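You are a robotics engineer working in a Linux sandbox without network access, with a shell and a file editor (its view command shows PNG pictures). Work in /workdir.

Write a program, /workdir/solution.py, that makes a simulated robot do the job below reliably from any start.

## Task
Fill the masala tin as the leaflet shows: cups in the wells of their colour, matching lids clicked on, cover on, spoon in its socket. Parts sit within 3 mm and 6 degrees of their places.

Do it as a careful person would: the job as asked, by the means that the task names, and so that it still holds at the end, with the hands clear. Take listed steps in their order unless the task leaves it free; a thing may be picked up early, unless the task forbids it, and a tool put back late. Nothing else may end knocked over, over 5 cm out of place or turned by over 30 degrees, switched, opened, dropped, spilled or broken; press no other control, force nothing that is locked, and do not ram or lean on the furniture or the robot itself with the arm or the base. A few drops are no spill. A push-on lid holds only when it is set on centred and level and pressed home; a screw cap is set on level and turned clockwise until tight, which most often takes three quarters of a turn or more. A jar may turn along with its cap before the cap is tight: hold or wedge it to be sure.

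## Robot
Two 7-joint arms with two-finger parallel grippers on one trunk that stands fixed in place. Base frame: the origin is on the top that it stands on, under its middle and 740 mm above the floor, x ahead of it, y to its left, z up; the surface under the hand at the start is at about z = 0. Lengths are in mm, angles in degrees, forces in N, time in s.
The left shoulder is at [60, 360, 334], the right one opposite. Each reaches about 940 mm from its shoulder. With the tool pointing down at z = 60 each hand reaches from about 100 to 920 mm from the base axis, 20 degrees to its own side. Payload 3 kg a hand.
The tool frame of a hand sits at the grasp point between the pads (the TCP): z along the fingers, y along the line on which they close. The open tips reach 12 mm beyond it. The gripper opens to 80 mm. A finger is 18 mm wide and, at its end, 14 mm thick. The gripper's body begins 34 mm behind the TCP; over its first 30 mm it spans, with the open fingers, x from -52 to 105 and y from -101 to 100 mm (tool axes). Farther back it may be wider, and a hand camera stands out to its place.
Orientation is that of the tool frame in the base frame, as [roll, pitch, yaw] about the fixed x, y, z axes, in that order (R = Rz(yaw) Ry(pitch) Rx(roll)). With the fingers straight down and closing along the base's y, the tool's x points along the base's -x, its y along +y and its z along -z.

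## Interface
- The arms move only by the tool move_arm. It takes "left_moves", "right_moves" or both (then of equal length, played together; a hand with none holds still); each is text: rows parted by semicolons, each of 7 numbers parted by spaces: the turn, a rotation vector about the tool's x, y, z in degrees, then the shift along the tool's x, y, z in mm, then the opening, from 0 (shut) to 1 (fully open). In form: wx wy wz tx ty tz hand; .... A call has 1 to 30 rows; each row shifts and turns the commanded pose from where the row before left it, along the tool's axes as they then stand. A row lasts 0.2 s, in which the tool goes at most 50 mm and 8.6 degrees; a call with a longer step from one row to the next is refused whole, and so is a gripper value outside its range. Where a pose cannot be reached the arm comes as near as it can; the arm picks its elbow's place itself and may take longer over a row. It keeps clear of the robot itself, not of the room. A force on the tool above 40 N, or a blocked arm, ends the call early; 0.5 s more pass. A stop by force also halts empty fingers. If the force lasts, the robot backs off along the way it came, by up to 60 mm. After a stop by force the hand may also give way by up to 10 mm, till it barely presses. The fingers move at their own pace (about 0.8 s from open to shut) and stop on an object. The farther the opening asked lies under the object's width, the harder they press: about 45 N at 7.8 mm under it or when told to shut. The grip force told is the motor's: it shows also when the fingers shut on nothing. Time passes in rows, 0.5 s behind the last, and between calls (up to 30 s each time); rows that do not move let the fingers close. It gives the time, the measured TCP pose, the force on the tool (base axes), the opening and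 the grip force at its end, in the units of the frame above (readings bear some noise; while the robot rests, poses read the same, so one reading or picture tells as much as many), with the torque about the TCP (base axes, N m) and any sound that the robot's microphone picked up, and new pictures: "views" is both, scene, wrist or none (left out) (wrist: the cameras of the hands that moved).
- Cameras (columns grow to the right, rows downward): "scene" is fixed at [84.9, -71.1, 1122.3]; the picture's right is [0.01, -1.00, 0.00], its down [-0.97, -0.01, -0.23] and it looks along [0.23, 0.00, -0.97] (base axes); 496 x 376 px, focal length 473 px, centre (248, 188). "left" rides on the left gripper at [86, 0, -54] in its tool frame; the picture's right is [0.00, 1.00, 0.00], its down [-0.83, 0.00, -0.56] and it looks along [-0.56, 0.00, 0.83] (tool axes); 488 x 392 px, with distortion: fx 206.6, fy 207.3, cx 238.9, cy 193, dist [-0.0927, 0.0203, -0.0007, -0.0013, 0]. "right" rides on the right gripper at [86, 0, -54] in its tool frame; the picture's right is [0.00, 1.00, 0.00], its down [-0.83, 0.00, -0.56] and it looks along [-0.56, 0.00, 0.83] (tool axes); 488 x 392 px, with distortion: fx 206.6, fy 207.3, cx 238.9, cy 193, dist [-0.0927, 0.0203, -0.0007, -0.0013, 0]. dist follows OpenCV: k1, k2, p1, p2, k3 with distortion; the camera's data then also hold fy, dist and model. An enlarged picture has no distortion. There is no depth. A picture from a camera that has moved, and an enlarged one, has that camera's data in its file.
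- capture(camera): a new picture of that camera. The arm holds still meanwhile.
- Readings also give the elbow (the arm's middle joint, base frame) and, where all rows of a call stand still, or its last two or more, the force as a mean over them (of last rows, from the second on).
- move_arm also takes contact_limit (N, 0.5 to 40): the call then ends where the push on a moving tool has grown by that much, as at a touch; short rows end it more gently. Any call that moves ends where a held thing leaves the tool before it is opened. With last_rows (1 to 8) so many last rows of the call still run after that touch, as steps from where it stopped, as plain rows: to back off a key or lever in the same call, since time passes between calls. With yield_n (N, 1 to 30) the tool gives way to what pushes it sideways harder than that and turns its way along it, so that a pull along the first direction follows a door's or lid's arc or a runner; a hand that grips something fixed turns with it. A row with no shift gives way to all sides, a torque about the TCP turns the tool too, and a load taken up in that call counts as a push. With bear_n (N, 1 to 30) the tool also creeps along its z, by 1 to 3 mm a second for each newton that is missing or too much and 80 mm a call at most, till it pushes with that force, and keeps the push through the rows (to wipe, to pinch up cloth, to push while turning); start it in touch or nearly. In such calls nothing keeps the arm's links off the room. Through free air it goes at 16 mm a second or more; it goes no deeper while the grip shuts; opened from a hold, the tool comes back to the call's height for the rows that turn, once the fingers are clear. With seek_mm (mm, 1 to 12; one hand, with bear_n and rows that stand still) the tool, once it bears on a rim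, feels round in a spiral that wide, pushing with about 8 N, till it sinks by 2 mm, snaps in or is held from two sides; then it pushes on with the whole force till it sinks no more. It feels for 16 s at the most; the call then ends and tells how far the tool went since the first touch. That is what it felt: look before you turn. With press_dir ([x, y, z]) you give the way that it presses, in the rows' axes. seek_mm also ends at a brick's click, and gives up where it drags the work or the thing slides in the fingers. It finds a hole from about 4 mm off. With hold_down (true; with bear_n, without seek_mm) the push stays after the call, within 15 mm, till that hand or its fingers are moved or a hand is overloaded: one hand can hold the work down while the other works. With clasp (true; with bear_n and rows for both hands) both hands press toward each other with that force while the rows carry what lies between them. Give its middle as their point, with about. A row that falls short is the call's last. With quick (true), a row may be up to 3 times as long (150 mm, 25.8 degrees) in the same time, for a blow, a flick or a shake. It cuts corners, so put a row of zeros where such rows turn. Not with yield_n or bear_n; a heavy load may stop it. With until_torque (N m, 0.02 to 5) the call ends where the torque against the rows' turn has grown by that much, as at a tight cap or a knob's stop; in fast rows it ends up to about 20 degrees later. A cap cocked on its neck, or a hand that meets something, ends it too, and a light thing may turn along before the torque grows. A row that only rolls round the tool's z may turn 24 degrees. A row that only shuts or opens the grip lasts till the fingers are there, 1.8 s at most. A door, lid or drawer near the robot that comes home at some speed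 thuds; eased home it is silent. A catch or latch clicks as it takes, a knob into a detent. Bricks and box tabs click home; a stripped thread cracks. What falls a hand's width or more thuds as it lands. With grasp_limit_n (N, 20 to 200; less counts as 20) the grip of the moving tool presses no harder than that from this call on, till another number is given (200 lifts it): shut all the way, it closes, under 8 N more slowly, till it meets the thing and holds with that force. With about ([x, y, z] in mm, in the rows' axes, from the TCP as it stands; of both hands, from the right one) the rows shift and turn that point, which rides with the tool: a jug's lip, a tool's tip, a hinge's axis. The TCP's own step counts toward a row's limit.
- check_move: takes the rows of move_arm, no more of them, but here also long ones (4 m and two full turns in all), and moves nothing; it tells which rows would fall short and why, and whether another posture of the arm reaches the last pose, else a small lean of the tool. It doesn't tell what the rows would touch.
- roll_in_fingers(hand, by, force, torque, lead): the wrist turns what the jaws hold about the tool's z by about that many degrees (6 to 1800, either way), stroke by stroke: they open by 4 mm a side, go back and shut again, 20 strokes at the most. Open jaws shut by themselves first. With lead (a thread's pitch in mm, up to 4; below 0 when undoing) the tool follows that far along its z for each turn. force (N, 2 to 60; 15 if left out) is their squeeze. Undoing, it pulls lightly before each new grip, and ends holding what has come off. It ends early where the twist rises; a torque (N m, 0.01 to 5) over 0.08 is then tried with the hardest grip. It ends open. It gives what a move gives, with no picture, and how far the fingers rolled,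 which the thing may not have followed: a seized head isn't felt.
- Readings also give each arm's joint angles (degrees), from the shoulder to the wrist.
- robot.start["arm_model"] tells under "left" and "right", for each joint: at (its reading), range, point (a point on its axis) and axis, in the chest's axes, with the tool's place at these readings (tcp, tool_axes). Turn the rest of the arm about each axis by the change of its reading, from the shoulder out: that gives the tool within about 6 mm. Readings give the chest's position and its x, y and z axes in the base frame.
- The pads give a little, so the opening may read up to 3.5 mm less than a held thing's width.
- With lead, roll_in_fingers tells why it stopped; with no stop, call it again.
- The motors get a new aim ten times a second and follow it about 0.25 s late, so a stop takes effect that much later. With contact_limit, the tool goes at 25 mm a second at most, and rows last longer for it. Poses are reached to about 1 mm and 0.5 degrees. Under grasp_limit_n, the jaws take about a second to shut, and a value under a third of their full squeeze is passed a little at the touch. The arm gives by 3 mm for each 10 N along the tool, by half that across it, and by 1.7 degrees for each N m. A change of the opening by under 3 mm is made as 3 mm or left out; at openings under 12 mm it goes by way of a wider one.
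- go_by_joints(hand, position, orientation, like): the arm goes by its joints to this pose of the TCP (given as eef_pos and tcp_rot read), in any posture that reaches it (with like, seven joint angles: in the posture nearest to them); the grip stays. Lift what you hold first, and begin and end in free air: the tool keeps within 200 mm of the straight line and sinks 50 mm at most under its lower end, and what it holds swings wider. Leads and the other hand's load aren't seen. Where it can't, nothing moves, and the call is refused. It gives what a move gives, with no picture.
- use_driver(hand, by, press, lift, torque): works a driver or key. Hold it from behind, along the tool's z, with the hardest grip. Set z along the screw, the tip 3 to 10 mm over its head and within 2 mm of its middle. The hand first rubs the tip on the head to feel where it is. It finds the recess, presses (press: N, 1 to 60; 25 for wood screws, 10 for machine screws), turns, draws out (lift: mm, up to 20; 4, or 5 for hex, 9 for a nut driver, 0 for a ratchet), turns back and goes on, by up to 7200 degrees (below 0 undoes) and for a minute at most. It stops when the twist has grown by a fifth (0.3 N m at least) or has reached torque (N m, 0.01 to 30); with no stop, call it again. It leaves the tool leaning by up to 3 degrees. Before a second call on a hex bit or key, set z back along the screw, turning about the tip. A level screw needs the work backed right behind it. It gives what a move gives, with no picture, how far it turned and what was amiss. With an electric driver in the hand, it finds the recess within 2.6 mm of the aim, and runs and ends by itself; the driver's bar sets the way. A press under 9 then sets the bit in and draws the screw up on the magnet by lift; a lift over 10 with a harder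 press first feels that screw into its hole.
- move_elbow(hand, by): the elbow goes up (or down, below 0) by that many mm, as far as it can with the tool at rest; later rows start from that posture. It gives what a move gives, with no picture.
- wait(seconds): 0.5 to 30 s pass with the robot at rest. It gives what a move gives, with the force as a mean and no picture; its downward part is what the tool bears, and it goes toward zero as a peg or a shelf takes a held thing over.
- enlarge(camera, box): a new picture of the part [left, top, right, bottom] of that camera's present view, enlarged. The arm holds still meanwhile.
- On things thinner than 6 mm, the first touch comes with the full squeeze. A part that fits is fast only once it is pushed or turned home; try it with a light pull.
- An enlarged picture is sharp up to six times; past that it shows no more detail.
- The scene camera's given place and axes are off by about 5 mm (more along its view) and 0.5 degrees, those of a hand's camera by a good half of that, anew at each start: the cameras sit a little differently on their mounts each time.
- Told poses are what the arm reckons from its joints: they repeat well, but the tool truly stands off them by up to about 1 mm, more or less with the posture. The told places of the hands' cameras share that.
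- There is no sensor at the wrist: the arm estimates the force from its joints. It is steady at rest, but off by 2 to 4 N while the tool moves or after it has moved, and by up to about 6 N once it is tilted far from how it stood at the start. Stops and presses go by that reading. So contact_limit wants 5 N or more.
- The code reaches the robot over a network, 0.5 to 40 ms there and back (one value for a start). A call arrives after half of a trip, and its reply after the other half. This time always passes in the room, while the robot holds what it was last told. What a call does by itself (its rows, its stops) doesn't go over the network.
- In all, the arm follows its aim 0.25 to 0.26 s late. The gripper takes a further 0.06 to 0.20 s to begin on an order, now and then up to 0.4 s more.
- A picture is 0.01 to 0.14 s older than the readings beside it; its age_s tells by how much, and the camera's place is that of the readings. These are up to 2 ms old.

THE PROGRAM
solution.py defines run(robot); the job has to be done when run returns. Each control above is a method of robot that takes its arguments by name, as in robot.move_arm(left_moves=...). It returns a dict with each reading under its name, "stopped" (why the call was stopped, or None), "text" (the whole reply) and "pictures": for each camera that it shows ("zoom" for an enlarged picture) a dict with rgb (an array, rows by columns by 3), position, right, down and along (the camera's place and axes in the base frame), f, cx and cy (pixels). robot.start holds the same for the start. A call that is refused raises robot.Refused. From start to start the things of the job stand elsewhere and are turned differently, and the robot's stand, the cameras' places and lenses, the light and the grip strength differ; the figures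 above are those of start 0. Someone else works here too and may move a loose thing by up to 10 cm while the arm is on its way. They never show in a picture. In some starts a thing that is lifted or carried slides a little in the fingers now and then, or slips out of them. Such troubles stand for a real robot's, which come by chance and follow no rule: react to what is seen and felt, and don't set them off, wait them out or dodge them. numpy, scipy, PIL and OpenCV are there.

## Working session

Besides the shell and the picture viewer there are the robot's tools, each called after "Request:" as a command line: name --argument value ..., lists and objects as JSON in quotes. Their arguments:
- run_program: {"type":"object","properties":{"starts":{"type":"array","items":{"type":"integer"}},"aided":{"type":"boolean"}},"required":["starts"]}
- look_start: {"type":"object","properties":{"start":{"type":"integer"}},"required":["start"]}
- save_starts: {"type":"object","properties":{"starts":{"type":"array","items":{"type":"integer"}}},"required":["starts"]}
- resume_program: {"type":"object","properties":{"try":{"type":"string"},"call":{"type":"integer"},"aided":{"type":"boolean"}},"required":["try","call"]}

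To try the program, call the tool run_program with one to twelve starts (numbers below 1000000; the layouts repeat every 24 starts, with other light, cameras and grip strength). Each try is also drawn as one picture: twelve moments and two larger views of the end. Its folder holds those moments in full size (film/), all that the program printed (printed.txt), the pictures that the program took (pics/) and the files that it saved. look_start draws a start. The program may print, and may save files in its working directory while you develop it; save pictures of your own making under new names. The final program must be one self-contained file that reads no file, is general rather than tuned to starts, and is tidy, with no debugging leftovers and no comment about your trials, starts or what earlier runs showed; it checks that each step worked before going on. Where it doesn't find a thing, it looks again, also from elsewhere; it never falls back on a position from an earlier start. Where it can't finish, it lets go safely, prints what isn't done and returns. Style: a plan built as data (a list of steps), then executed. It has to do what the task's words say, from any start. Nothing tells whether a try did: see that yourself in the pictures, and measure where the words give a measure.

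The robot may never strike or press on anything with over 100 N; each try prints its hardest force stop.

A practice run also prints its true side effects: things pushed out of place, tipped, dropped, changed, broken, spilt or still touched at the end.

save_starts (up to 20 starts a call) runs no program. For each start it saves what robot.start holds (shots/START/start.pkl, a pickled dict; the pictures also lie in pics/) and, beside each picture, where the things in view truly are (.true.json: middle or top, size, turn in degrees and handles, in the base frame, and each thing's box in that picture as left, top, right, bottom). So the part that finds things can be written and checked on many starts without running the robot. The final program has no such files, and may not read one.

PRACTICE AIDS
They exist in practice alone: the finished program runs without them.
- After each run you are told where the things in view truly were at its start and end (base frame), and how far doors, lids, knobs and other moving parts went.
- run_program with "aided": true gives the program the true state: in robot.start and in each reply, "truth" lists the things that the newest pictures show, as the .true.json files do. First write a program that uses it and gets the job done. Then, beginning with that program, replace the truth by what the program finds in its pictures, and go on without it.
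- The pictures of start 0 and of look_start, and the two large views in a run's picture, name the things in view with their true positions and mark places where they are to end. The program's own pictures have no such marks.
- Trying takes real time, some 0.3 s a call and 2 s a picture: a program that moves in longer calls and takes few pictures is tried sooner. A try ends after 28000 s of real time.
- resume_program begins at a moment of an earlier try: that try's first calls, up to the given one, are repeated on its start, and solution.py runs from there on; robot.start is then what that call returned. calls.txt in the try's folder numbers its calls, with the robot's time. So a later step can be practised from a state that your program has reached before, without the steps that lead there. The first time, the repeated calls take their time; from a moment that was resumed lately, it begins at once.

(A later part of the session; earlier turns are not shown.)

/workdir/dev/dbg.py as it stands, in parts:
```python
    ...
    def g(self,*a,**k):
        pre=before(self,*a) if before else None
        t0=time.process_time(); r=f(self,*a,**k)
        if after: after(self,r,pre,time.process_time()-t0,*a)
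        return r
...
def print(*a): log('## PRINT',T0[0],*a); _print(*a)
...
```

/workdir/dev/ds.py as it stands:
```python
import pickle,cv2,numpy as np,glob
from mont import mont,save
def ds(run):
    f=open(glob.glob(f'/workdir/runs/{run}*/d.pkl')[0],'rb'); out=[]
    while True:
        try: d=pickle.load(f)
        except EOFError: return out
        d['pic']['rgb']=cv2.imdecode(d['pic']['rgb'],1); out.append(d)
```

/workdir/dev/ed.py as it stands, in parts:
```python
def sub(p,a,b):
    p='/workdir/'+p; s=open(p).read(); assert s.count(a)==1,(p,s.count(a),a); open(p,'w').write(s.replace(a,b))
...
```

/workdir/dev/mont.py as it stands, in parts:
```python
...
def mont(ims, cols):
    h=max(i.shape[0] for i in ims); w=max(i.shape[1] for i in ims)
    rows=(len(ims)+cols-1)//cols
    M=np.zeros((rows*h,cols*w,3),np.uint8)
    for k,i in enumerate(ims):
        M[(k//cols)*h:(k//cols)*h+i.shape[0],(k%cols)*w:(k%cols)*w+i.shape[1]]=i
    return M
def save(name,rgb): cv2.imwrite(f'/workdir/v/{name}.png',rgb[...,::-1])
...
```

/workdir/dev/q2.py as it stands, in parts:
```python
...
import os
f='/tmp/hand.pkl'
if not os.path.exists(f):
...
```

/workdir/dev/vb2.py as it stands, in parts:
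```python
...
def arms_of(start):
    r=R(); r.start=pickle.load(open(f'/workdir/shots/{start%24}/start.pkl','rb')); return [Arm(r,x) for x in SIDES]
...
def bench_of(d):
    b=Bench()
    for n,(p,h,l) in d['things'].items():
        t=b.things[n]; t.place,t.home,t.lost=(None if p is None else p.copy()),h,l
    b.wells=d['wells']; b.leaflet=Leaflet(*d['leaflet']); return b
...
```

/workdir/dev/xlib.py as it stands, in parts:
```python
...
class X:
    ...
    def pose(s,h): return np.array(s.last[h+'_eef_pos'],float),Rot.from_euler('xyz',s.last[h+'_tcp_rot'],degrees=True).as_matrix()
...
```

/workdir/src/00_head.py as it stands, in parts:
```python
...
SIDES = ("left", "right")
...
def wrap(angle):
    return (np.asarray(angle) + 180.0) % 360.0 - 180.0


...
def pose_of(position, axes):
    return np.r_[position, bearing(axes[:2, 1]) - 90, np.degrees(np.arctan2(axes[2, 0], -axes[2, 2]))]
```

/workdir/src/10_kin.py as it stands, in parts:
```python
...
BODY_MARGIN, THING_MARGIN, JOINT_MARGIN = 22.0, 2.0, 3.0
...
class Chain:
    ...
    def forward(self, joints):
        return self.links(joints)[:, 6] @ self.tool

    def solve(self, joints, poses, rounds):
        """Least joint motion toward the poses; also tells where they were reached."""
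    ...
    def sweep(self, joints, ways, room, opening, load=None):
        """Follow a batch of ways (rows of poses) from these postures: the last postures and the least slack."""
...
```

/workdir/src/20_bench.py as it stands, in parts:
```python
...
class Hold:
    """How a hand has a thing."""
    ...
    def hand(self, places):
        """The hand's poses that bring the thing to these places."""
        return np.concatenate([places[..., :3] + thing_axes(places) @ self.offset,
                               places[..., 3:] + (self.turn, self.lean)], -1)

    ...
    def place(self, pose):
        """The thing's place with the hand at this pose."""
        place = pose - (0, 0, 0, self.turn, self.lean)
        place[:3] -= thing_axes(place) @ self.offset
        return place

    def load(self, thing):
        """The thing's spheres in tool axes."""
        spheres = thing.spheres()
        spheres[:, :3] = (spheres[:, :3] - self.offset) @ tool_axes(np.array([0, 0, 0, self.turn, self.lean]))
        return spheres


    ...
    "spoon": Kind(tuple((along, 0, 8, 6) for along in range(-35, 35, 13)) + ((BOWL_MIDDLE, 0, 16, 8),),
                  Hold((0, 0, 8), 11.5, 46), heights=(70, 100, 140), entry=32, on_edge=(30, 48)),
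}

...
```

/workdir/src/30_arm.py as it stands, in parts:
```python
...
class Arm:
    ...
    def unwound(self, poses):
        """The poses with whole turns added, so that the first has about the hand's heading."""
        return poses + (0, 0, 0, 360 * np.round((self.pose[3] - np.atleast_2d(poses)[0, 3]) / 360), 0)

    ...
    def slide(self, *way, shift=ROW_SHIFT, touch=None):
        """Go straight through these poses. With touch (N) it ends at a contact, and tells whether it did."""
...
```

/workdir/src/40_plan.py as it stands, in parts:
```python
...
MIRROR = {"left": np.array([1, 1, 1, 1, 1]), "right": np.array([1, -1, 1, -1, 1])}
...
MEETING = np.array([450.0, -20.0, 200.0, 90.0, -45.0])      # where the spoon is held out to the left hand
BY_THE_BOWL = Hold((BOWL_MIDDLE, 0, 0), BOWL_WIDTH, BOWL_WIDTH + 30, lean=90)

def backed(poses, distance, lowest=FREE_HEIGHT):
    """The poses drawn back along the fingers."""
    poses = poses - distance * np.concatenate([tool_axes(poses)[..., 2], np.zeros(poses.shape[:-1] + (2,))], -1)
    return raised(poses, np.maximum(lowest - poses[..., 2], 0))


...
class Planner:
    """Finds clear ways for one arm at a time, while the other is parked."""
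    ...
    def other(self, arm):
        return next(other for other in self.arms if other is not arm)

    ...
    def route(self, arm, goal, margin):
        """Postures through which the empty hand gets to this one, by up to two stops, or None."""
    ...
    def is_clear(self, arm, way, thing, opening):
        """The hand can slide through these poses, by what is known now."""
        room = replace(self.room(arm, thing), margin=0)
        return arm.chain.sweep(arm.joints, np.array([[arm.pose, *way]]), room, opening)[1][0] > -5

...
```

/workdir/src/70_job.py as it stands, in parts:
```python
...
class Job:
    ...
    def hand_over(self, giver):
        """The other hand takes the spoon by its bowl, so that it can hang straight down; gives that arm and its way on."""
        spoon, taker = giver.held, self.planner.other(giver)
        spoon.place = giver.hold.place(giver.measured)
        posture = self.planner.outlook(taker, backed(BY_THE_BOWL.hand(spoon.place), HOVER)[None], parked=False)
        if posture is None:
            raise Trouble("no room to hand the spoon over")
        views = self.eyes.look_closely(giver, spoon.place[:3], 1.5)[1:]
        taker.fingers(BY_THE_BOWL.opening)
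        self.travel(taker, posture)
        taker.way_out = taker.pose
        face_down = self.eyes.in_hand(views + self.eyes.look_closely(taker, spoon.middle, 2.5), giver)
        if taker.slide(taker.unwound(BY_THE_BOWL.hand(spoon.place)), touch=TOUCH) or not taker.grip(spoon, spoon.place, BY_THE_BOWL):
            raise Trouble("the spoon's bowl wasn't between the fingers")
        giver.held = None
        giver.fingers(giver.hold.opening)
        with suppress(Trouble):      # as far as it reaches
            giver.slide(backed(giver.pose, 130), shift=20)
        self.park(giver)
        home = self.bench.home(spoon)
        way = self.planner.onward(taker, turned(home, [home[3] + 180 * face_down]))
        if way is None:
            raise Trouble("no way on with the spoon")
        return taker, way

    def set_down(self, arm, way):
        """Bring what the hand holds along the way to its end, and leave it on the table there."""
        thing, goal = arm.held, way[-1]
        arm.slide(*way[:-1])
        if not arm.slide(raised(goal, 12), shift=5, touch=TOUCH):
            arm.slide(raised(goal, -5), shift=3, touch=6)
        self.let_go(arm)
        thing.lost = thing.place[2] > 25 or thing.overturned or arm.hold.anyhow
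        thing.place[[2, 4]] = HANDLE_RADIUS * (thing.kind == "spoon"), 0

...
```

Request:
run_program --starts '[41,42,45,46,47,50,43,44]' --aided true

```text
start 41: the program ran to its end; ended at 256 s after 169 calls; force stops 0; side effects: none; picture: runs/032_start41/film.png
truly, at the start (base frame, mm): masala tin base middle [366.0, 84.0, 18.0], turned -87.0 degrees; masala cup middle [403.0, 377.0, 21.0], turned -37.0 degrees; turmeric cup middle [226.0, 278.0, 21.0], turned 104.0 degrees; chilli cup middle [223.0, 506.0, 21.0], turned -166.0 degrees; fennel cup middle [431.0, 283.0, 21.0], turned 14.0 degrees; mustard cup middle [558.0, 229.0, 21.0], turned -131.0 degrees; cumin cup middle [544.0, 308.0, 21.0], turned 172.0 degrees; coriander cup middle [308.0, 388.0, 21.0], turned -63.0 degrees; masala tin cover middle [442.0, -250.0, 43.0], turned 7.0 degrees; spice spoon middle [539.0, 112.0, 6.0], turned -134.0 degrees; masala lid middle [184.0, -19.0, 12.0], turned -171.0 degrees; turmeric lid middle [528.0, 426.0, 12.0], turned -130.0 degrees; chilli lid middle [433.0, 453.0, 12.0], turned -92.0 degrees; fennel lid middle [248.0, -99.0, 12.0], turned -109.0 degrees; mustard lid middle [443.0, 548.0, 12.0], turned -74.0 degrees; cumin lid middle [161.0, -251.0, 12.0], turned 80.0 degrees
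truly, at the end (base frame, mm): masala tin base middle [366.0, 84.0, 18.0], turned -87.0 degrees; masala cup middle [403.0, 377.0, 21.0], turned -37.0 degrees; turmeric cup middle [226.0, 278.0, 21.0], turned 104.0 degrees; chilli cup middle [223.0, 506.0, 21.0], turned -166.0 degrees; fennel cup middle [431.0, 283.0, 21.0], turned 14.0 degrees; mustard cup middle [558.0, 229.0, 21.0], turned -131.0 degrees; cumin cup middle [544.0, 308.0, 21.0], turned 172.0 degrees; coriander cup middle [308.0, 388.0, 21.0], turned -63.0 degrees; masala tin cover middle [367.0, 100.0, 59.0], turned 10.0 degrees; spice spoon middle [371.0, -33.0, 57.0], turned -78.0 degrees; masala lid middle [184.0, -19.0, 12.0], turned -171.0 degrees; turmeric lid middle [528.0, 426.0, 12.0], turned -130.0 degrees; chilli lid middle [433.0, 453.0, 12.0], turned -92.0 degrees; fennel lid middle [248.0, -99.0, 12.0], turned -109.0 degrees; mustard lid middle [443.0, 548.0, 12.0], turned -74.0 degrees; cumin lid middle [161.0, -251.0, 12.0], turned 80.0 degrees
lay the spoon ready: not where it was: spoon
The masala tin is filled and closed.

start 42: the program ran to its end; ended at 216 s after 151 calls; force stops 0; side effects: none; picture: runs/032_start42/film.png
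truly, at the start (base frame, mm): masala tin base middle [359.0, -141.0, 18.0], turned -90.0 degrees; masala cup middle [368.0, 160.0, 21.0], turned 103.0 degrees; turmeric cup middle [511.0, 97.0, 21.0], turned 42.0 degrees; chilli cup middle [276.0, 255.0, 21.0], turned -108.0 degrees; fennel cup middle [298.0, 73.0, 21.0], turned 72.0 degrees; mustard cup middle [173.0, 206.0, 21.0], turned -60.0 degrees; cumin cup middle [365.0, 351.0, 21.0], turned -75.0 degrees; coriander cup middle [603.0, 220.0, 21.0], turned -136.0 degrees; masala tin cover middle [493.0, -439.0, 43.0], turned -89.0 degrees; spice spoon middle [533.0, -102.0, 6.0], turned 167.0 degrees; masala lid middle [247.0, -471.0, 12.0], turned 102.0 degrees; turmeric lid middle [286.0, 177.0, 12.0], turned -169.0 degrees; chilli lid middle [195.0, 111.0, 12.0], turned -35.0 degrees; fennel lid middle [80.0, -109.0, 12.0], turned 28.0 degrees; mustard lid middle [472.0, 238.0, 12.0], turned -85.0 degrees; cumin lid middle [179.0, -251.0, 12.0], turned 1.0 degrees
truly, at the end (base frame, mm): masala tin base middle [359.0, -141.0, 18.0], turned -90.0 degrees; masala cup middle [368.0, 160.0, 21.0], turned 103.0 degrees; turmeric cup middle [511.0, 97.0, 21.0], turned 42.0 degrees; chilli cup middle [276.0, 255.0, 21.0], turned -108.0 degrees; fennel cup middle [298.0, 73.0, 21.0], turned 72.0 degrees; mustard cup middle [173.0, 206.0, 21.0], turned -60.0 degrees; cumin cup middle [365.0, 351.0, 21.0], turned -75.0 degrees; coriander cup middle [603.0, 220.0, 21.0], turned -136.0 degrees; masala tin cover middle [360.0, -125.0, 59.0], turned -89.0 degrees; spice spoon middle [357.0, -257.0, 57.0], turned -84.0 degrees; masala lid middle [247.0, -471.0, 12.0], turned 102.0 degrees; turmeric lid middle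 [286.0, 177.0, 12.0], turned -169.0 degrees; chilli lid middle [195.0, 111.0, 12.0], turned -35.0 degrees; fennel lid middle [80.0, -109.0, 12.0], turned 28.0 degrees; mustard lid middle [472.0, 238.0, 12.0], turned -85.0 degrees; cumin lid middle [179.0, -251.0, 12.0], turned 1.0 degrees
The masala tin is filled and closed.

start 45: the program ran to its end; ended at 199 s after 108 calls; force stops 0; side effects: none; picture: runs/032_start45/film.png
truly, at the start (base frame, mm): masala tin base middle [337.0, -54.0, 18.0], turned -95.0 degrees; masala cup middle [460.0, 402.0, 21.0], turned 113.0 degrees; turmeric cup middle [263.0, 198.0, 21.0], turned 15.0 degrees; chilli cup middle [510.0, 199.0, 21.0], turned 81.0 degrees; fennel cup middle [377.0, 267.0, 21.0], turned -139.0 degrees; mustard cup middle [49.0, 150.0, 21.0], turned -50.0 degrees; cumin cup middle [488.0, -250.0, 21.0], turned 34.0 degrees; coriander cup middle [508.0, 114.0, 21.0], turned 167.0 degrees; masala tin cover middle [474.0, -429.0, 43.0], turned -81.0 degrees; spice spoon middle [555.0, -10.0, 6.0], turned -155.0 degrees; masala lid middle [295.0, -257.0, 12.0], turned -2.0 degrees; turmeric lid middle [248.0, 385.0, 12.0], turned -98.0 degrees; chilli lid middle [143.0, 238.0, 12.0], turned -35.0 degrees; fennel lid middle [140.0, -246.0, 12.0], turned 124.0 degrees; mustard lid middle [296.0, 306.0, 12.0], turned -71.0 degrees; cumin lid middle [146.0, -79.0, 12.0], turned 26.0 degrees
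truly, at the end (base frame, mm): masala tin base middle [337.0, -54.0, 18.0], turned -95.0 degrees; masala cup middle [460.0, 402.0, 21.0], turned 113.0 degrees; turmeric cup middle [263.0, 198.0, 21.0], turned 15.0 degrees; chilli cup middle [510.0, 199.0, 21.0], turned 81.0 degrees; fennel cup middle [377.0, 267.0, 21.0], turned -139.0 degrees; mustard cup middle [49.0, 150.0, 21.0], turned -50.0 degrees; cumin cup middle [488.0, -250.0, 21.0], turned 34.0 degrees; coriander cup middle [508.0, 114.0, 21.0], turned 167.0 degrees; masala tin cover middle [340.0, -39.0, 59.0], turned -85.0 degrees; spice spoon middle [470.0, -16.0, 6.0], turned 159.0 degrees; masala lid middle [295.0, -257.0, 12.0], turned -2.0 degrees; turmeric lid middle [248.0, 385.0, 12.0], turned -98.0 degrees; chilli lid middle [143.0, 238.0, 12.0], turned -35.0 degrees; fennel lid middle [140.0, -246.0, 12.0], turned 124.0 degrees; mustard lid middle [296.0, 306.0, 12.0], turned -71.0 degrees; cumin lid middle [146.0, -79.0, 12.0], turned 26.0 degrees
spoon into its socket: no clear way for the right arm
spoon into its socket: no way to take the spoon
spoon into its socket: no way to take the spoon
spoon into its socket: no way to take the spoon
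spoon into its socket: no way to take the spoon
spoon into its socket: no way to take the spoon
spoon into its socket: no way to take the spoon
spoon into its socket: no way to take the spoon
spoon into its socket: no way to take the spoon
spoon into its socket: no way to take the spoon
Not done: spoon into its socket; pics; hands clear

start 46: the program ran to its end; ended at 272 s after 195 calls; force stops 0; side effects: none; picture: runs/032_start46/film.png
truly, at the start (base frame, mm): masala tin base middle [343.0, -175.0, 18.0], turned -91.0 degrees; masala cup middle [307.0, 288.0, 21.0], turned -64.0 degrees; turmeric cup middle [571.0, 173.0, 21.0], turned 155.0 degrees; chilli cup middle [121.0, 27.0, 21.0], turned 119.0 degrees; fennel cup middle [456.0, 64.0, 21.0], turned -30.0 degrees; mustard cup middle [88.0, 222.0, 21.0], turned 178.0 degrees; cumin cup middle [503.0, -42.0, 21.0], turned -8.0 degrees; coriander cup middle [359.0, 47.0, 21.0], turned 53.0 degrees; masala tin cover middle [428.0, -493.0, 43.0], turned -15.0 degrees; spice spoon middle [550.0, -167.0, 6.0], turned -138.0 degrees; masala lid middle [224.0, -435.0, 12.0], turned 152.0 degrees; turmeric lid middle [169.0, -161.0, 12.0], turned 70.0 degrees; chilli lid middle [348.0, 166.0, 12.0], turned -19.0 degrees; fennel lid middle [173.0, -277.0, 12.0], turned 155.0 degrees; mustard lid middle [418.0, 268.0, 12.0], turned 130.0 degrees; cumin lid middle [150.0, -642.0, 12.0], turned 123.0 degrees
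truly, at the end (base frame, mm): masala tin base middle [343.0, -175.0, 18.0], turned -91.0 degrees; masala cup middle [307.0, 288.0, 21.0], turned -64.0 degrees; turmeric cup middle [571.0, 173.0, 21.0], turned 155.0 degrees; chilli cup middle [121.0, 27.0, 21.0], turned 119.0 degrees; fennel cup middle [456.0, 64.0, 21.0], turned -30.0 degrees; mustard cup middle [88.0, 222.0, 21.0], turned 178.0 degrees; cumin cup middle [503.0, -42.0, 21.0], turned -8.0 degrees; coriander cup middle [359.0, 47.0, 21.0], turned 53.0 degrees; masala tin cover middle [345.0, -161.0, 59.0], turned -16.0 degrees; spice spoon middle [340.0, -293.0, 57.0], turned -102.0 degrees; masala lid middle [224.0, -435.0, 12.0], turned 152.0 degrees; turmeric lid middle [169.0, -161.0, 12.0], turned 70.0 degrees; chilli lid middle [348.0, 166.0, 12.0], turned -19.0 degrees; fennel lid middle [173.0, -277.0, 12.0], turned 155.0 degrees; mustard lid middle [418.0, 268.0, 12.0], turned 130.0 degrees; cumin lid middle [150.0, -642.0, 12.0], turned 123.0 degrees
spoon into its socket: no clear way for the right arm
The masala tin is filled and closed.

start 47: the program ran to its end; ended at 290 s after 200 calls; force stops 0; side effects: none; picture: runs/032_start47/film.png
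truly, at the start (base frame, mm): masala tin base middle [370.0, -226.0, 18.0], turned -89.0 degrees; masala cup middle [553.0, -80.0, 21.0], turned 22.0 degrees; turmeric cup middle [566.0, 62.0, 21.0], turned -79.0 degrees; chilli cup middle [129.0, 193.0, 21.0], turned 116.0 degrees; fennel cup middle [330.0, -33.0, 21.0], turned -78.0 degrees; mustard cup middle [435.0, -10.0, 21.0], turned 84.0 degrees; cumin cup middle [445.0, 286.0, 21.0], turned -84.0 degrees; coriander cup middle [445.0, 81.0, 21.0], turned 81.0 degrees; masala tin cover middle [479.0, -579.0, 43.0], turned -174.0 degrees; spice spoon middle [532.0, -291.0, 6.0], turned -143.0 degrees; masala lid middle [179.0, -324.0, 12.0], turned -55.0 degrees; turmeric lid middle [279.0, 111.0, 12.0], turned -102.0 degrees; chilli lid middle [180.0, 0.0, 12.0], turned -58.0 degrees; fennel lid middle [273.0, -525.0, 12.0], turned 134.0 degrees; mustard lid middle [449.0, 164.0, 12.0], turned -99.0 degrees; cumin lid middle [270.0, -431.0, 12.0], turned -72.0 degrees
truly, at the end (base frame, mm): masala tin base middle [370.0, -226.0, 18.0], turned -89.0 degrees; masala cup middle [559.0, -81.0, 21.0], turned 18.0 degrees; turmeric cup middle [566.0, 62.0, 21.0], turned -79.0 degrees; chilli cup middle [129.0, 193.0, 21.0], turned 116.0 degrees; fennel cup middle [330.0, -33.0, 21.0], turned -78.0 degrees; mustard cup middle [435.0, -10.0, 21.0], turned 84.0 degrees; cumin cup middle [445.0, 286.0, 21.0], turned -84.0 degrees; coriander cup middle [445.0, 81.0, 21.0], turned 81.0 degrees; masala tin cover middle [371.0, -211.0, 59.0], turned -173.0 degrees; spice spoon middle [372.0, -343.0, 57.0], turned -89.0 degrees; masala lid middle [179.0, -324.0, 12.0], turned -55.0 degrees; turmeric lid middle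 [279.0, 111.0, 12.0], turned -102.0 degrees; chilli lid middle [180.0, 0.0, 12.0], turned -58.0 degrees; fennel lid middle [273.0, -525.0, 12.0], turned 134.0 degrees; mustard lid middle [449.0, 164.0, 12.0], turned -99.0 degrees; cumin lid middle [270.0, -431.0, 12.0], turned -72.0 degrees
spoon into its socket: no clear way for the right arm
The masala tin is filled and closed.

start 50: the program ran to its end; ended at 259 s after 188 calls; force stops 0; side effects: none; picture: runs/032_start50/film.png
truly, at the start (base frame, mm): masala tin base middle [306.0, -226.0, 18.0], turned -83.0 degrees; masala cup middle [405.0, 168.0, 21.0], turned -110.0 degrees; turmeric cup middle [365.0, 5.0, 21.0], turned 81.0 degrees; chilli cup middle [364.0, 253.0, 21.0], turned -16.0 degrees; fennel cup middle [510.0, -64.0, 21.0], turned -177.0 degrees; mustard cup middle [125.0, 12.0, 21.0], turned 179.0 degrees; cumin cup middle [454.0, 27.0, 21.0], turned -38.0 degrees; coriander cup middle [540.0, 87.0, 21.0], turned -60.0 degrees; masala tin cover middle [427.0, -556.0, 43.0], turned 177.0 degrees; spice spoon middle [512.0, -195.0, 6.0], turned -153.0 degrees; masala lid middle [493.0, -330.0, 12.0], turned 115.0 degrees; turmeric lid middle [189.0, 168.0, 12.0], turned -117.0 degrees; chilli lid middle [225.0, -29.0, 12.0], turned 51.0 degrees; mustard lid middle [224.0, 282.0, 12.0], turned -139.0 degrees; cumin lid middle [232.0, -555.0, 12.0], turned 8.0 degrees; coriander lid middle [211.0, 78.0, 12.0], turned -124.0 degrees
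truly, at the end (base frame, mm): masala tin base middle [306.0, -226.0, 18.0], turned -83.0 degrees; masala cup middle [405.0, 168.0, 21.0], turned -110.0 degrees; turmeric cup middle [365.0, 5.0, 21.0], turned 81.0 degrees; chilli cup middle [364.0, 253.0, 21.0], turned -16.0 degrees; fennel cup middle [510.0, -64.0, 21.0], turned -177.0 degrees; mustard cup middle [125.0, 12.0, 21.0], turned 179.0 degrees; cumin cup middle [454.0, 27.0, 21.0], turned -38.0 degrees; coriander cup middle [540.0, 87.0, 21.0], turned -60.0 degrees; masala tin cover middle [306.0, -213.0, 59.0], turned -57.0 degrees; spice spoon middle [321.0, -342.0, 57.0], turned -78.0 degrees; masala lid middle [493.0, -330.0, 12.0], turned 115.0 degrees; turmeric lid middle [189.0, 168.0, 12.0], turned -117.0 degrees; chilli lid middle [225.0, -29.0, 12.0], turned 51.0 degrees; fennel lid middle [80.0, -500.0, 12.0], turned -87.0 degrees; mustard lid middle [224.0, 282.0, 12.0], turned -139.0 degrees; cumin lid middle [232.0, -555.0, 12.0], turned 8.0 degrees
The masala tin is filled and closed.

start 43: the program ran to its end; ended at 230 s after 151 calls; force stops 0; side effects: none; picture: runs/032_start43/film.png
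truly, at the start (base frame, mm): masala tin base middle [341.0, 18.0, 18.0], turned -92.0 degrees; masala cup middle [425.0, 302.0, 21.0], turned -148.0 degrees; turmeric cup middle [119.0, 26.0, 21.0], turned 34.0 degrees; chilli cup middle [308.0, 375.0, 21.0], turned -70.0 degrees; fennel cup middle [346.0, 505.0, 21.0], turned -116.0 degrees; mustard cup middle [649.0, 308.0, 21.0], turned 6.0 degrees; cumin cup middle [343.0, 245.0, 21.0], turned -117.0 degrees; coriander cup middle [549.0, 326.0, 21.0], turned -173.0 degrees; masala tin cover middle [462.0, -286.0, 43.0], turned -171.0 degrees; spice spoon middle [518.0, 43.0, 6.0], turned -139.0 degrees; masala lid middle [288.0, -177.0, 12.0], turned 89.0 degrees; turmeric lid middle [521.0, 248.0, 12.0], turned -165.0 degrees; chilli lid middle [155.0, 196.0, 12.0], turned -43.0 degrees; fennel lid middle [165.0, -225.0, 12.0], turned -180.0 degrees; mustard lid middle [433.0, 408.0, 12.0], turned -148.0 degrees; cumin lid middle [242.0, -356.0, 12.0], turned 40.0 degrees
truly, at the end (base frame, mm): masala tin base middle [341.0, 18.0, 18.0], turned -92.0 degrees; masala cup middle [425.0, 302.0, 21.0], turned -148.0 degrees; turmeric cup middle [119.0, 26.0, 21.0], turned 34.0 degrees; chilli cup middle [308.0, 375.0, 21.0], turned -70.0 degrees; fennel cup middle [346.0, 505.0, 21.0], turned -116.0 degrees; mustard cup middle [649.0, 308.0, 21.0], turned 6.0 degrees; cumin cup middle [343.0, 245.0, 21.0], turned -117.0 degrees; coriander cup middle [549.0, 326.0, 21.0], turned -173.0 degrees; masala tin cover middle [342.0, 33.0, 59.0], turned -173.0 degrees; spice spoon middle [336.0, -98.0, 57.0], turned -78.0 degrees; masala lid middle [288.0, -177.0, 12.0], turned 89.0 degrees; turmeric lid middle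 [521.0, 248.0, 12.0], turned -165.0 degrees; chilli lid middle [155.0, 196.0, 12.0], turned -43.0 degrees; fennel lid middle [165.0, -225.0, 12.0], turned -180.0 degrees; mustard lid middle [433.0, 408.0, 12.0], turned -148.0 degrees; cumin lid middle [242.0, -356.0, 12.0], turned 40.0 degrees
The masala tin is filled and closed.

start 44: the program ran to its end; ended at 201 s after 130 calls; force stops 0; side effects: none; picture: runs/032_start44/film.png
truly, at the start (base frame, mm): masala tin base middle [370.0, -96.0, 18.0], turned -92.0 degrees; masala cup middle [535.0, 82.0, 21.0], turned -176.0 degrees; turmeric cup middle [43.0, 234.0, 21.0], turned 156.0 degrees; chilli cup middle [374.0, 338.0, 21.0], turned 109.0 degrees; fennel cup middle [201.0, 213.0, 21.0], turned -69.0 degrees; mustard cup middle [421.0, 182.0, 21.0], turned -46.0 degrees; cumin cup middle [533.0, 354.0, 21.0], turned 18.0 degrees; coriander cup middle [425.0, 92.0, 21.0], turned 116.0 degrees; masala tin cover middle [444.0, -492.0, 43.0], turned -119.0 degrees; spice spoon middle [549.0, -43.0, 6.0], turned 169.0 degrees; masala lid middle [433.0, -280.0, 12.0], turned -97.0 degrees; turmeric lid middle [292.0, 208.0, 12.0], turned -126.0 degrees; chilli lid middle [167.0, -27.0, 12.0], turned -107.0 degrees; fennel lid middle [206.0, -298.0, 12.0], turned -77.0 degrees; mustard lid middle [183.0, 114.0, 12.0], turned 113.0 degrees; cumin lid middle [135.0, -162.0, 12.0], turned 93.0 degrees
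truly, at the end (base frame, mm): masala tin base middle [370.0, -96.0, 18.0], turned -92.0 degrees; masala cup middle [535.0, 82.0, 21.0], turned -176.0 degrees; turmeric cup middle [43.0, 234.0, 21.0], turned 156.0 degrees; chilli cup middle [374.0, 338.0, 21.0], turned 109.0 degrees; fennel cup middle [201.0, 213.0, 21.0], turned -69.0 degrees; mustard cup middle [421.0, 182.0, 21.0], turned -46.0 degrees; cumin cup middle [533.0, 354.0, 21.0], turned 18.0 degrees; coriander cup middle [425.0, 92.0, 21.0], turned 116.0 degrees; masala tin cover middle [371.0, -82.0, 59.0], turned -120.0 degrees; spice spoon middle [366.0, -212.0, 57.0], turned -76.0 degrees; masala lid middle [433.0, -280.0, 12.0], turned -97.0 degrees; turmeric lid middle [292.0, 208.0, 12.0], turned -126.0 degrees; chilli lid middle [167.0, -27.0, 12.0], turned -107.0 degrees; fennel lid middle [206.0, -298.0, 12.0], turned -77.0 degrees; mustard lid middle [183.0, 114.0, 12.0], turned 113.0 degrees; cumin lid middle [135.0, -162.0, 12.0], turned 93.0 degrees
The masala tin is filled and closed.
```

```bash
cd /workdir && for s in 45 46 47; do echo == $s; grep -n -B7 -A14 -m1 'PRINT' runs/032_start$s/log.txt | cut -c1-170; done; grep -h -e 'lower' -e 'turned by' -e 'is_home spoon' runs/032*/log.txt | cut -c1-150
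```

```text
== 45
95-    in hand False [0.6, 0.48, 0.61] [0.1,-2.0,-2.4,0.0,-0.6] err [-0.6  0.1  0.9] tilt 44.0 yaw 102.0
96-      l move 130.20 [449.6,11.7,235.0,449.9,44.0] F [0.1,0.7,2.3] w 52.90 {'contact_limit': 8.0} 
97-      l move 131.30 [450.7,11.9,235.1,449.9,44.0] F [2.6,1.1,2.3] w 20.80  
98-      r move 132.40 [450.5,-26.8,206.4,450.0,-45.1] F [0.8,-0.1,1.0] w 45.60  
99-      r move 134.30 [450.8,-119.2,298.3,450.0,-45.1] F [2.0,1.0,1.7] w 45.60  
100-      r move 135.40 [451.6,-119.0,347.9,450.0,-45.0] F [0.0,0.5,0.5] w 45.60  
101-      r move 136.60 [451.3,-119.8,398.4,450.0,-45.0] F [1.6,0.7,1.9] w 45.60  
102:## PRINT 136.60 spoon into its socket: no clear way for the right arm
103-      r move 137.70 [451.5,-120.2,448.7,450.0,-45.0] F [0.7,0.1,0.1] w 45.60  
104-      r move 138.90 [451.6,-119.3,498.2,450.0,-45.0] F [1.1,0.9,1.3] w 45.60  
105-      r go_b 140.90 [481.4,-222.4,205.9,411.0,16.1] F [0.7,1.0,1.0] w 45.60  
106-      r go_b 143.90 [340.2,-500.0,600.0,335.2,-0.2] F [-1.0,0.5,-0.1] w 45.60  
107-      l move 145.50 [499.7,0.6,107.6,449.9,42.6] F [-0.3,0.6,1.3] w 20.80  
108-      l move 147.00 [500.3,0.8,86.2,450.0,42.6] F [0.3,0.6,1.8] w 20.80 {'contact_limit': 8.0} 
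109-      l move 148.70 [500.1,0.7,68.1,450.0,42.6] F [-0.1,1.4,2.8] w 20.80 {'contact_limit': 6} 
110-      l move 150.20 [500.4,0.9,68.6,450.0,42.1] F [-0.5,1.7,2.7] w 30.00  
111-      l move 151.10 [500.0,1.0,104.4,450.0,42.0] F [1.4,1.6,3.1] w 30.00  
112-      l move 152.20 [499.7,0.5,104.3,449.9,42.3] F [0.9,1.6,3.5] w 79.90  
113-      l go_b 155.00 [410.2,130.7,340.7,360.0,-0.1] F [1.2,0.8,0.3] w 79.90  
114-      pic 27
115-      l go_b 156.50 [410.2,130.3,339.6,360.0,33.9] F [1.6,0.4,-0.7] w 79.90  
116-      pic 28
== 46
95-    in hand False [0.46, 0.48, 0.44] [-0.7,-0.7,-0.8,0.0,-0.6] err [-1.1  0.9  2. ] tilt 45.0 yaw 90.0
96-      l move 135.80 [449.8,13.6,235.6,450.2,44.3] F [-1.2,-0.7,0.8] w 53.10 {'contact_limit': 8.0} 
97-      l move 137.00 [449.9,13.7,235.6,450.2,44.3] F [-0.6,-0.9,1.2] w 21.00  
98-      r move 138.10 [450.1,-26.2,206.1,449.8,-45.1] F [1.7,-1.0,1.0] w 46.50  
99-      r move 140.10 [449.5,-118.4,297.9,449.9,-45.1] F [0.5,0.8,-0.1] w 46.50  
100-      r move 141.10 [449.8,-118.3,347.7,449.7,-45.0] F [0.4,-0.2,-0.5] w 46.50  
101-      r move 142.30 [449.4,-118.3,398.4,449.8,-45.1] F [0.4,-0.8,0.7] w 46.50  
102:## PRINT 142.30 spoon into its socket: no clear way for the right arm
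103-      r move 143.40 [449.7,-118.8,448.2,449.8,-45.0] F [-0.3,0.8,-0.1] w 46.50  
104-      r move 144.70 [449.5,-118.3,498.0,449.8,-45.1] F [-0.5,-1.4,-0.9] w 46.50  
105-      r go_b 146.70 [478.7,-220.1,202.4,411.3,16.8] F [0.7,-0.5,2.4] w 46.50  
106-      r go_b 149.70 [339.3,-500.0,600.2,335.0,-0.1] F [-0.9,-0.4,0.6] w 46.50  
107-      l move 151.30 [530.6,80.3,107.0,450.1,41.9] F [0.6,0.5,1.2] w 21.00  
108-      l move 152.80 [530.4,80.1,85.4,450.1,41.9] F [-0.3,1.3,1.3] w 21.00 {'contact_limit': 8.0} 
109-      l move 154.60 [529.9,80.2,68.3,450.0,41.9] F [0.2,-1.6,2.0] w 21.00 {'contact_limit': 6} 
110-      l move 155.50 [529.8,80.2,68.2,450.1,41.9] F [0.3,-1.7,1.6] w 30.00  
111-      l move 156.40 [530.2,80.4,103.8,450.1,41.9] F [1.2,0.3,0.3] w 30.00  
112-      l move 157.60 [530.3,80.4,103.7,450.1,41.9] F [1.2,0.5,0.2] w 80.10  
113-      l go_b 160.40 [409.6,129.6,340.3,360.0,0.1] F [1.2,0.3,2.8] w 80.10  
114-      pic 27
115-      l go_b 161.90 [409.8,129.6,340.1,359.9,33.9] F [-1.0,-0.7,-0.5] w 80.10  
116-      pic 28
== 47
113-    in hand False [0.49, 0.36, 0.49] [0.3,-1.3,-1.3,0.0,-0.5] err [1.1 0.9 1.1] tilt 45.0 yaw 89.0
114-      l move 156.20 [449.5,13.4,233.4,449.7,44.5] F [-0.1,0.1,0.4] w 53.10 {'contact_limit': 8.0} 
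115-      l move 157.30 [449.4,13.5,233.5,449.7,44.5] F [-0.8,0.2,0.5] w 21.50  
116-      r move 158.50 [449.8,-26.3,205.2,450.0,-45.2] F [0.8,-0.2,0.5] w 45.50  
117-      r move 160.40 [450.0,-118.7,297.5,450.0,-45.2] F [1.2,0.3,-0.5] w 45.50  
118-      r move 161.40 [449.7,-118.2,347.9,449.9,-45.1] F [0.3,1.7,-0.9] w 45.50  
119-      r move 162.80 [449.0,-118.1,397.3,450.0,-45.2] F [2.5,1.0,-0.1] w 45.50  
120:## PRINT 162.80 spoon into its socket: no clear way for the right arm
121-      r move 164.00 [448.6,-118.4,448.0,450.0,-45.1] F [1.1,0.8,0.0] w 45.50  
122-      r move 165.10 [449.0,-118.4,498.0,450.0,-45.1] F [0.9,0.1,0.2] w 45.50  
123-      r go_b 167.20 [480.4,-222.7,204.9,410.9,16.2] F [1.6,0.5,-0.4] w 45.50  
124-      r go_b 170.10 [339.9,-500.1,600.6,335.0,0.1] F [2.1,-0.2,-0.9] w 45.50  
125-      l move 171.80 [499.5,-6.4,105.4,449.9,42.0] F [-1.8,0.0,-0.3] w 21.50  
126-      l move 173.30 [499.2,-6.3,83.8,450.0,41.9] F [-0.6,-1.3,0.6] w 21.50 {'contact_limit': 8.0} 
127-      l move 175.00 [499.5,-6.4,67.4,449.9,41.9] F [-0.9,-0.8,0.6] w 21.50 {'contact_limit': 6} 
128-      l move 176.40 [499.5,-6.4,67.4,450.0,41.9] F [-1.0,-0.8,0.6] w 30.40  
129-      l move 177.40 [498.7,-7.1,103.2,449.9,41.8] F [-0.6,-0.4,-0.2] w 30.40  
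130-      l move 178.70 [499.4,-6.4,103.3,450.0,41.8] F [-0.6,0.0,0.1] w 80.00  
131-      l go_b 181.40 [410.2,130.1,340.0,360.2,0.0] F [-0.2,-1.1,1.0] w 80.00  
132-      pic 30
133-      l go_b 183.00 [409.8,129.6,339.7,359.7,34.0] F [0.2,0.3,0.8] w 80.00  
134-      pic 31
#  lower True dz 0.50 dxy [0.1,0.3] snap False
## turned by 10
#  lower True dz 0.54 dxy [-0.2,-0.3] snap False
#   is_home spoon True 0.61 [-0.2,0.0] err [-0.   0.8 -0.5] tilt 0.0 yaw -78.0
#  lower True dz 0.86 dxy [-0.0,0.3] snap False
## turned by 6
#  lower True dz 0.34 dxy [0.3,-0.7] snap False
#   is_home spoon True 0.85 [0.1,0.0] err [-1.4  1.1 -0.5] tilt 0.0 yaw -84.0
#  lower True dz 0.01 dxy [-0.0,0.2] snap False
## turned by 16
#  lower True dz 0.74 dxy [-0.0,-0.3] snap False
#   is_home spoon True 0.83 [-0.4,0.1] err [ 0.1  0.9 -0.5] tilt 0.0 yaw -78.0
#  lower True dz 0.50 dxy [-0.4,0.3] snap False
## turned by 16
#  lower True dz 0.89 dxy [0.5,-0.0] snap False
#   is_home spoon True 0.71 [0.0,-0.5] err [ 0.3 -0.4 -0.5] tilt 0.0 yaw -76.0
#  lower True dz -0.02 dxy [0.1,0.2] snap False
#  lower True dz 0.22 dxy [0.0,-0.2] snap False
## turned by -10
#  lower True dz 0.52 dxy [-0.3,-0.3] snap False
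#   is_home spoon True 0.82 [-0.2,1.8] err [ 0.8 -0.1 -0.5] tilt 0.0 yaw -102.0
#  lower True dz 1.06 dxy [-0.7,-0.5] snap False
## turned by 0
#  lower True dz 1.01 dxy [-0.4,-0.3] snap False
#   is_home spoon True 0.67 [0.2,3.1] err [-0.2  1.2 -0.5] tilt 0.0 yaw -89.0
#  lower True dz 0.47 dxy [0.3,-0.4] snap False
## turned by 6
#  lower True dz 1.08 dxy [0.3,0.0] snap False
#   is_home spoon True 0.68 [-0.7,2.7] err [-0.1 -0.3 -0.5] tilt 0.0 yaw -78.0
```

```bash
cd /workdir && cat > dev/q3.py <<'E'
from vb2 import *
for run,dd in pickle.load(open('/tmp/hand.pkl','rb')):
    d=dd[-1]; arms=arms_of(int(run[9:])); b=bench_of(d)
    for a,j in zip(arms,d['joints']):
        a.joints=j; T=a.chain.forward(j[None])[0]; a.pose=a.measured=pose_of(T[:3,3],T[:3,:3])
    P=Planner(arms,b); t=arms[SIDES.index(d['side'])]; g=P.other(t); sp=b.things['spoon']; t.held=sp; t.hold=BY_THE_BOWL; g.opening=46
    t.pose=t.measured=BY_THE_BOWL.hand(sp.place); t.joints=t.chain.solve(t.joints[None],t.pose[None],20)[0][0]
    room=P.room(g,parked=False); j0=g.joints; back=backed(g.pose,130); g.joints=g.chain.sweep(j0,np.array([[g.pose,backed(g.pose,60),back]]),replace(room,margin=-200),46)[0][0]; g.pose=back; j1=g.joints
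    r=P.route(g,P.parked[g],BODY_MARGIN); out=[r and len(r)]
    m=MIRROR[g.side]
    for e in ([0,0,0,0,45],[0,0,0,45,45],[0,60,0,60,45],[0,100,0,90,45]):
        e=back+np.array(e)*m; j,s=g.chain.sweep(j1,np.array([[back,e]]),room,46); g.joints=j[0]; r=P.route(g,P.parked[g],BODY_MARGIN); out.append((round(max(s[0],-99)),r and len(r)))
    print(run,g.side,j0.round(),out)
E
dev/py q3.py
```

```text
030_start41 right [  10.    2.   25.  142.   81.   35. -125.] [1, (1, 1), (7, 1), (25, 1), (25, 1)]
030_start42 right [  28.    2.    7.  142.   80.   36. -124.] [1, (1, 1), (7, 1), (25, 1), (25, 1)]
030_start42 right [-55.  49.  79. 148. -34.   8. -44.] [None, (0, 1), (6, 1), (25, 1), (25, 1)]
030_start43 right [  24.    2.   12.  142.   80.   35. -123.] [1, (0, 1), (7, 1), (25, 1), (25, 1)]
030_start44 right [  32.    2.    3.  142.   81.   36. -124.] [1, (2, 1), (7, 1), (25, 1), (25, 1)]
030_start45 right [-57.  59.  79. 145. -58.  16. -26.] [None, (1, 1), (7, 1), (25, 1), (25, 1)]
030_start46 right [-57.  62.  79. 144. -61.  18. -25.] [None, (0, 1), (7, 1), (25, 1), (25, 1)]
030_start47 right [-56.  58.  79. 145. -56.  15. -28.] [None, (1, 1), (8, 1), (25, 1), (25, 1)]
030_start50 right [-58.  64.  79. 144. -64.  19. -23.] [None, (-1, 1), (7, 1), (25, 1), (25, 1)]
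031_start41 right [  11.    2.   25.  142.   80.   35. -124.] [1, (1, 1), (7, 1), (25, 1), (25, 1)]
031_start42 right [  27.    2.    8.  142.   81.   35. -124.] [1, (2, 1), (7, 1), (25, 1), (25, 1)]
031_start45 right [-57.  59.  79. 145. -57.  15. -27.] [None, (2, 1), (7, 1), (25, 1), (25, 1)]
031_start45 right [ -24.   35.   50.  118. -143.  -28.   75.] [1, (-99, 1), (-99, 1), (-99, 1), (-99, 1)]
031_start46 right [-57.  63.  79. 144. -63.  18. -23.] [None, (0, 1), (6, 1), (25, 1), (25, 1)]
031_start47 right [-56.  58.  79. 145. -55.  14. -28.] [None, (1, 1), (8, 1), (25, 1), (25, 1)]
031_start47 right [  -1.    2.   37.  142.   80.   34. -124.] [1, (2, 1), (8, 1), (25, 1), (25, 1)]
031_start50 right [-57.  62.  79. 144. -62.  18. -25.] [None, (0, 1), (7, 1), (25, 1), (25, 1)]
```

```bash
cd /workdir && cat > dev/e.py <<'E'
from ed import *
sub('src/20_bench.py','heights=(70, 100, 140), entry=32, on_edge=(30, 48)),','heights=(70, 100, 140), entry=32,\n                  on_edge=(-22, 48)),        # pushed down that far, it turns flat in the fingers')
sub('src/40_plan.py','''BY_THE_BOWL = Hold(''','''RETREAT = np.array([450.0, -180.0, 300.0, 30.0, 0.0])       # where the right hand goes then, to untwist
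BY_THE_BOWL = Hold(''')
sub('src/40_plan.py','room = replace(self.room(arm, thing), margin=0)','room = replace(self.room(arm, thing, parked=False), margin=0)')
sub('src/70_job.py','''            giver.slide(backed(giver.pose, 130), shift=20)
''','''            giver.slide(backed(giver.pose, 130), shift=20)
            retreat = giver.unwound(RETREAT * MIRROR[taker.side])
            if self.planner.is_clear(giver, [retreat], None, giver.opening):
                giver.slide(retreat)
''')
sub('src/70_job.py','thing.lost = thing.place[2] > 25 or thing.overturned or arm.hold.anyhow','thing.lost = thing.place[2] > 25 or abs(thing.place[4]) > 40 or arm.hold.anyhow')
E
dev/py e.py; cat > dev/q4.py <<'E'
from vb2 import *
out=[]
for run in sorted(glob.glob('/workdir/runs/032*')):
    D=[d for d in ds(run.split('/')[-1]) if d['tag']=='roll']
    if D: out.append((run[-11:],D))
pickle.dump(out,open('/tmp/roll.pkl','wb'))
ims=[]
for run,D in out:
    p=D[0]['things']['spoon'][0]; print(run,wrap(D[-1]['truth']['spoon']['yaw']-p[3]).round(),[(int(wrap(d['pose'][3]-p[3]).round()),int(d['pose'][2])) for d in D[1::2]])
for run,D in out[:1]+out[4:5]:
    ims+=[d['pic']['rgb'][60:-60,110:-110] for d in D[1::2]]
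save('a',mont(ims,6))
E
dev/py q4.py
```

```text
032_start41 10.0 [(0, 150), (0, 140), (90, 149), (90, 139), (-90, 149), (-90, 139), (45, 149), (45, 139), (-45, 149), (-45, 139), (180, 150), (-180, 140)]
032_start42 7.0 [(0, 150), (0, 140), (90, 150), (90, 140), (-90, 149), (-90, 139), (45, 150), (45, 139), (-45, 149), (-45, 139), (180, 149), (180, 139)]
032_start43 14.0 [(0, 150), (0, 140), (90, 150), (90, 140), (-90, 150), (-90, 140), (45, 150), (45, 139), (-45, 149), (-45, 140), (-180, 150), (-180, 140)]
032_start44 16.0 [(0, 150), (0, 139), (90, 150), (90, 140), (-90, 149), (-90, 140), (45, 149), (45, 139), (-45, 150), (-45, 139), (180, 149), (180, 140)]
032_start46 -10.0 [(0, 150), (0, 139), (90, 150), (90, 140), (-90, 149), (-90, 140), (45, 150), (45, 139), (-45, 150), (-45, 140), (-180, 149), (-180, 140)]
032_start47 1.0 [(0, 150), (0, 140), (90, 150), (90, 140), (-90, 140), (45, 150), (45, 139), (-45, 150), (-45, 139), (-180, 140)]
032_start50 6.0 [(0, 150), (0, 139), (90, 140), (-90, 150), (-90, 140), (45, 150), (45, 140), (-45, 149), (-45, 139), (-180, 139)]
```

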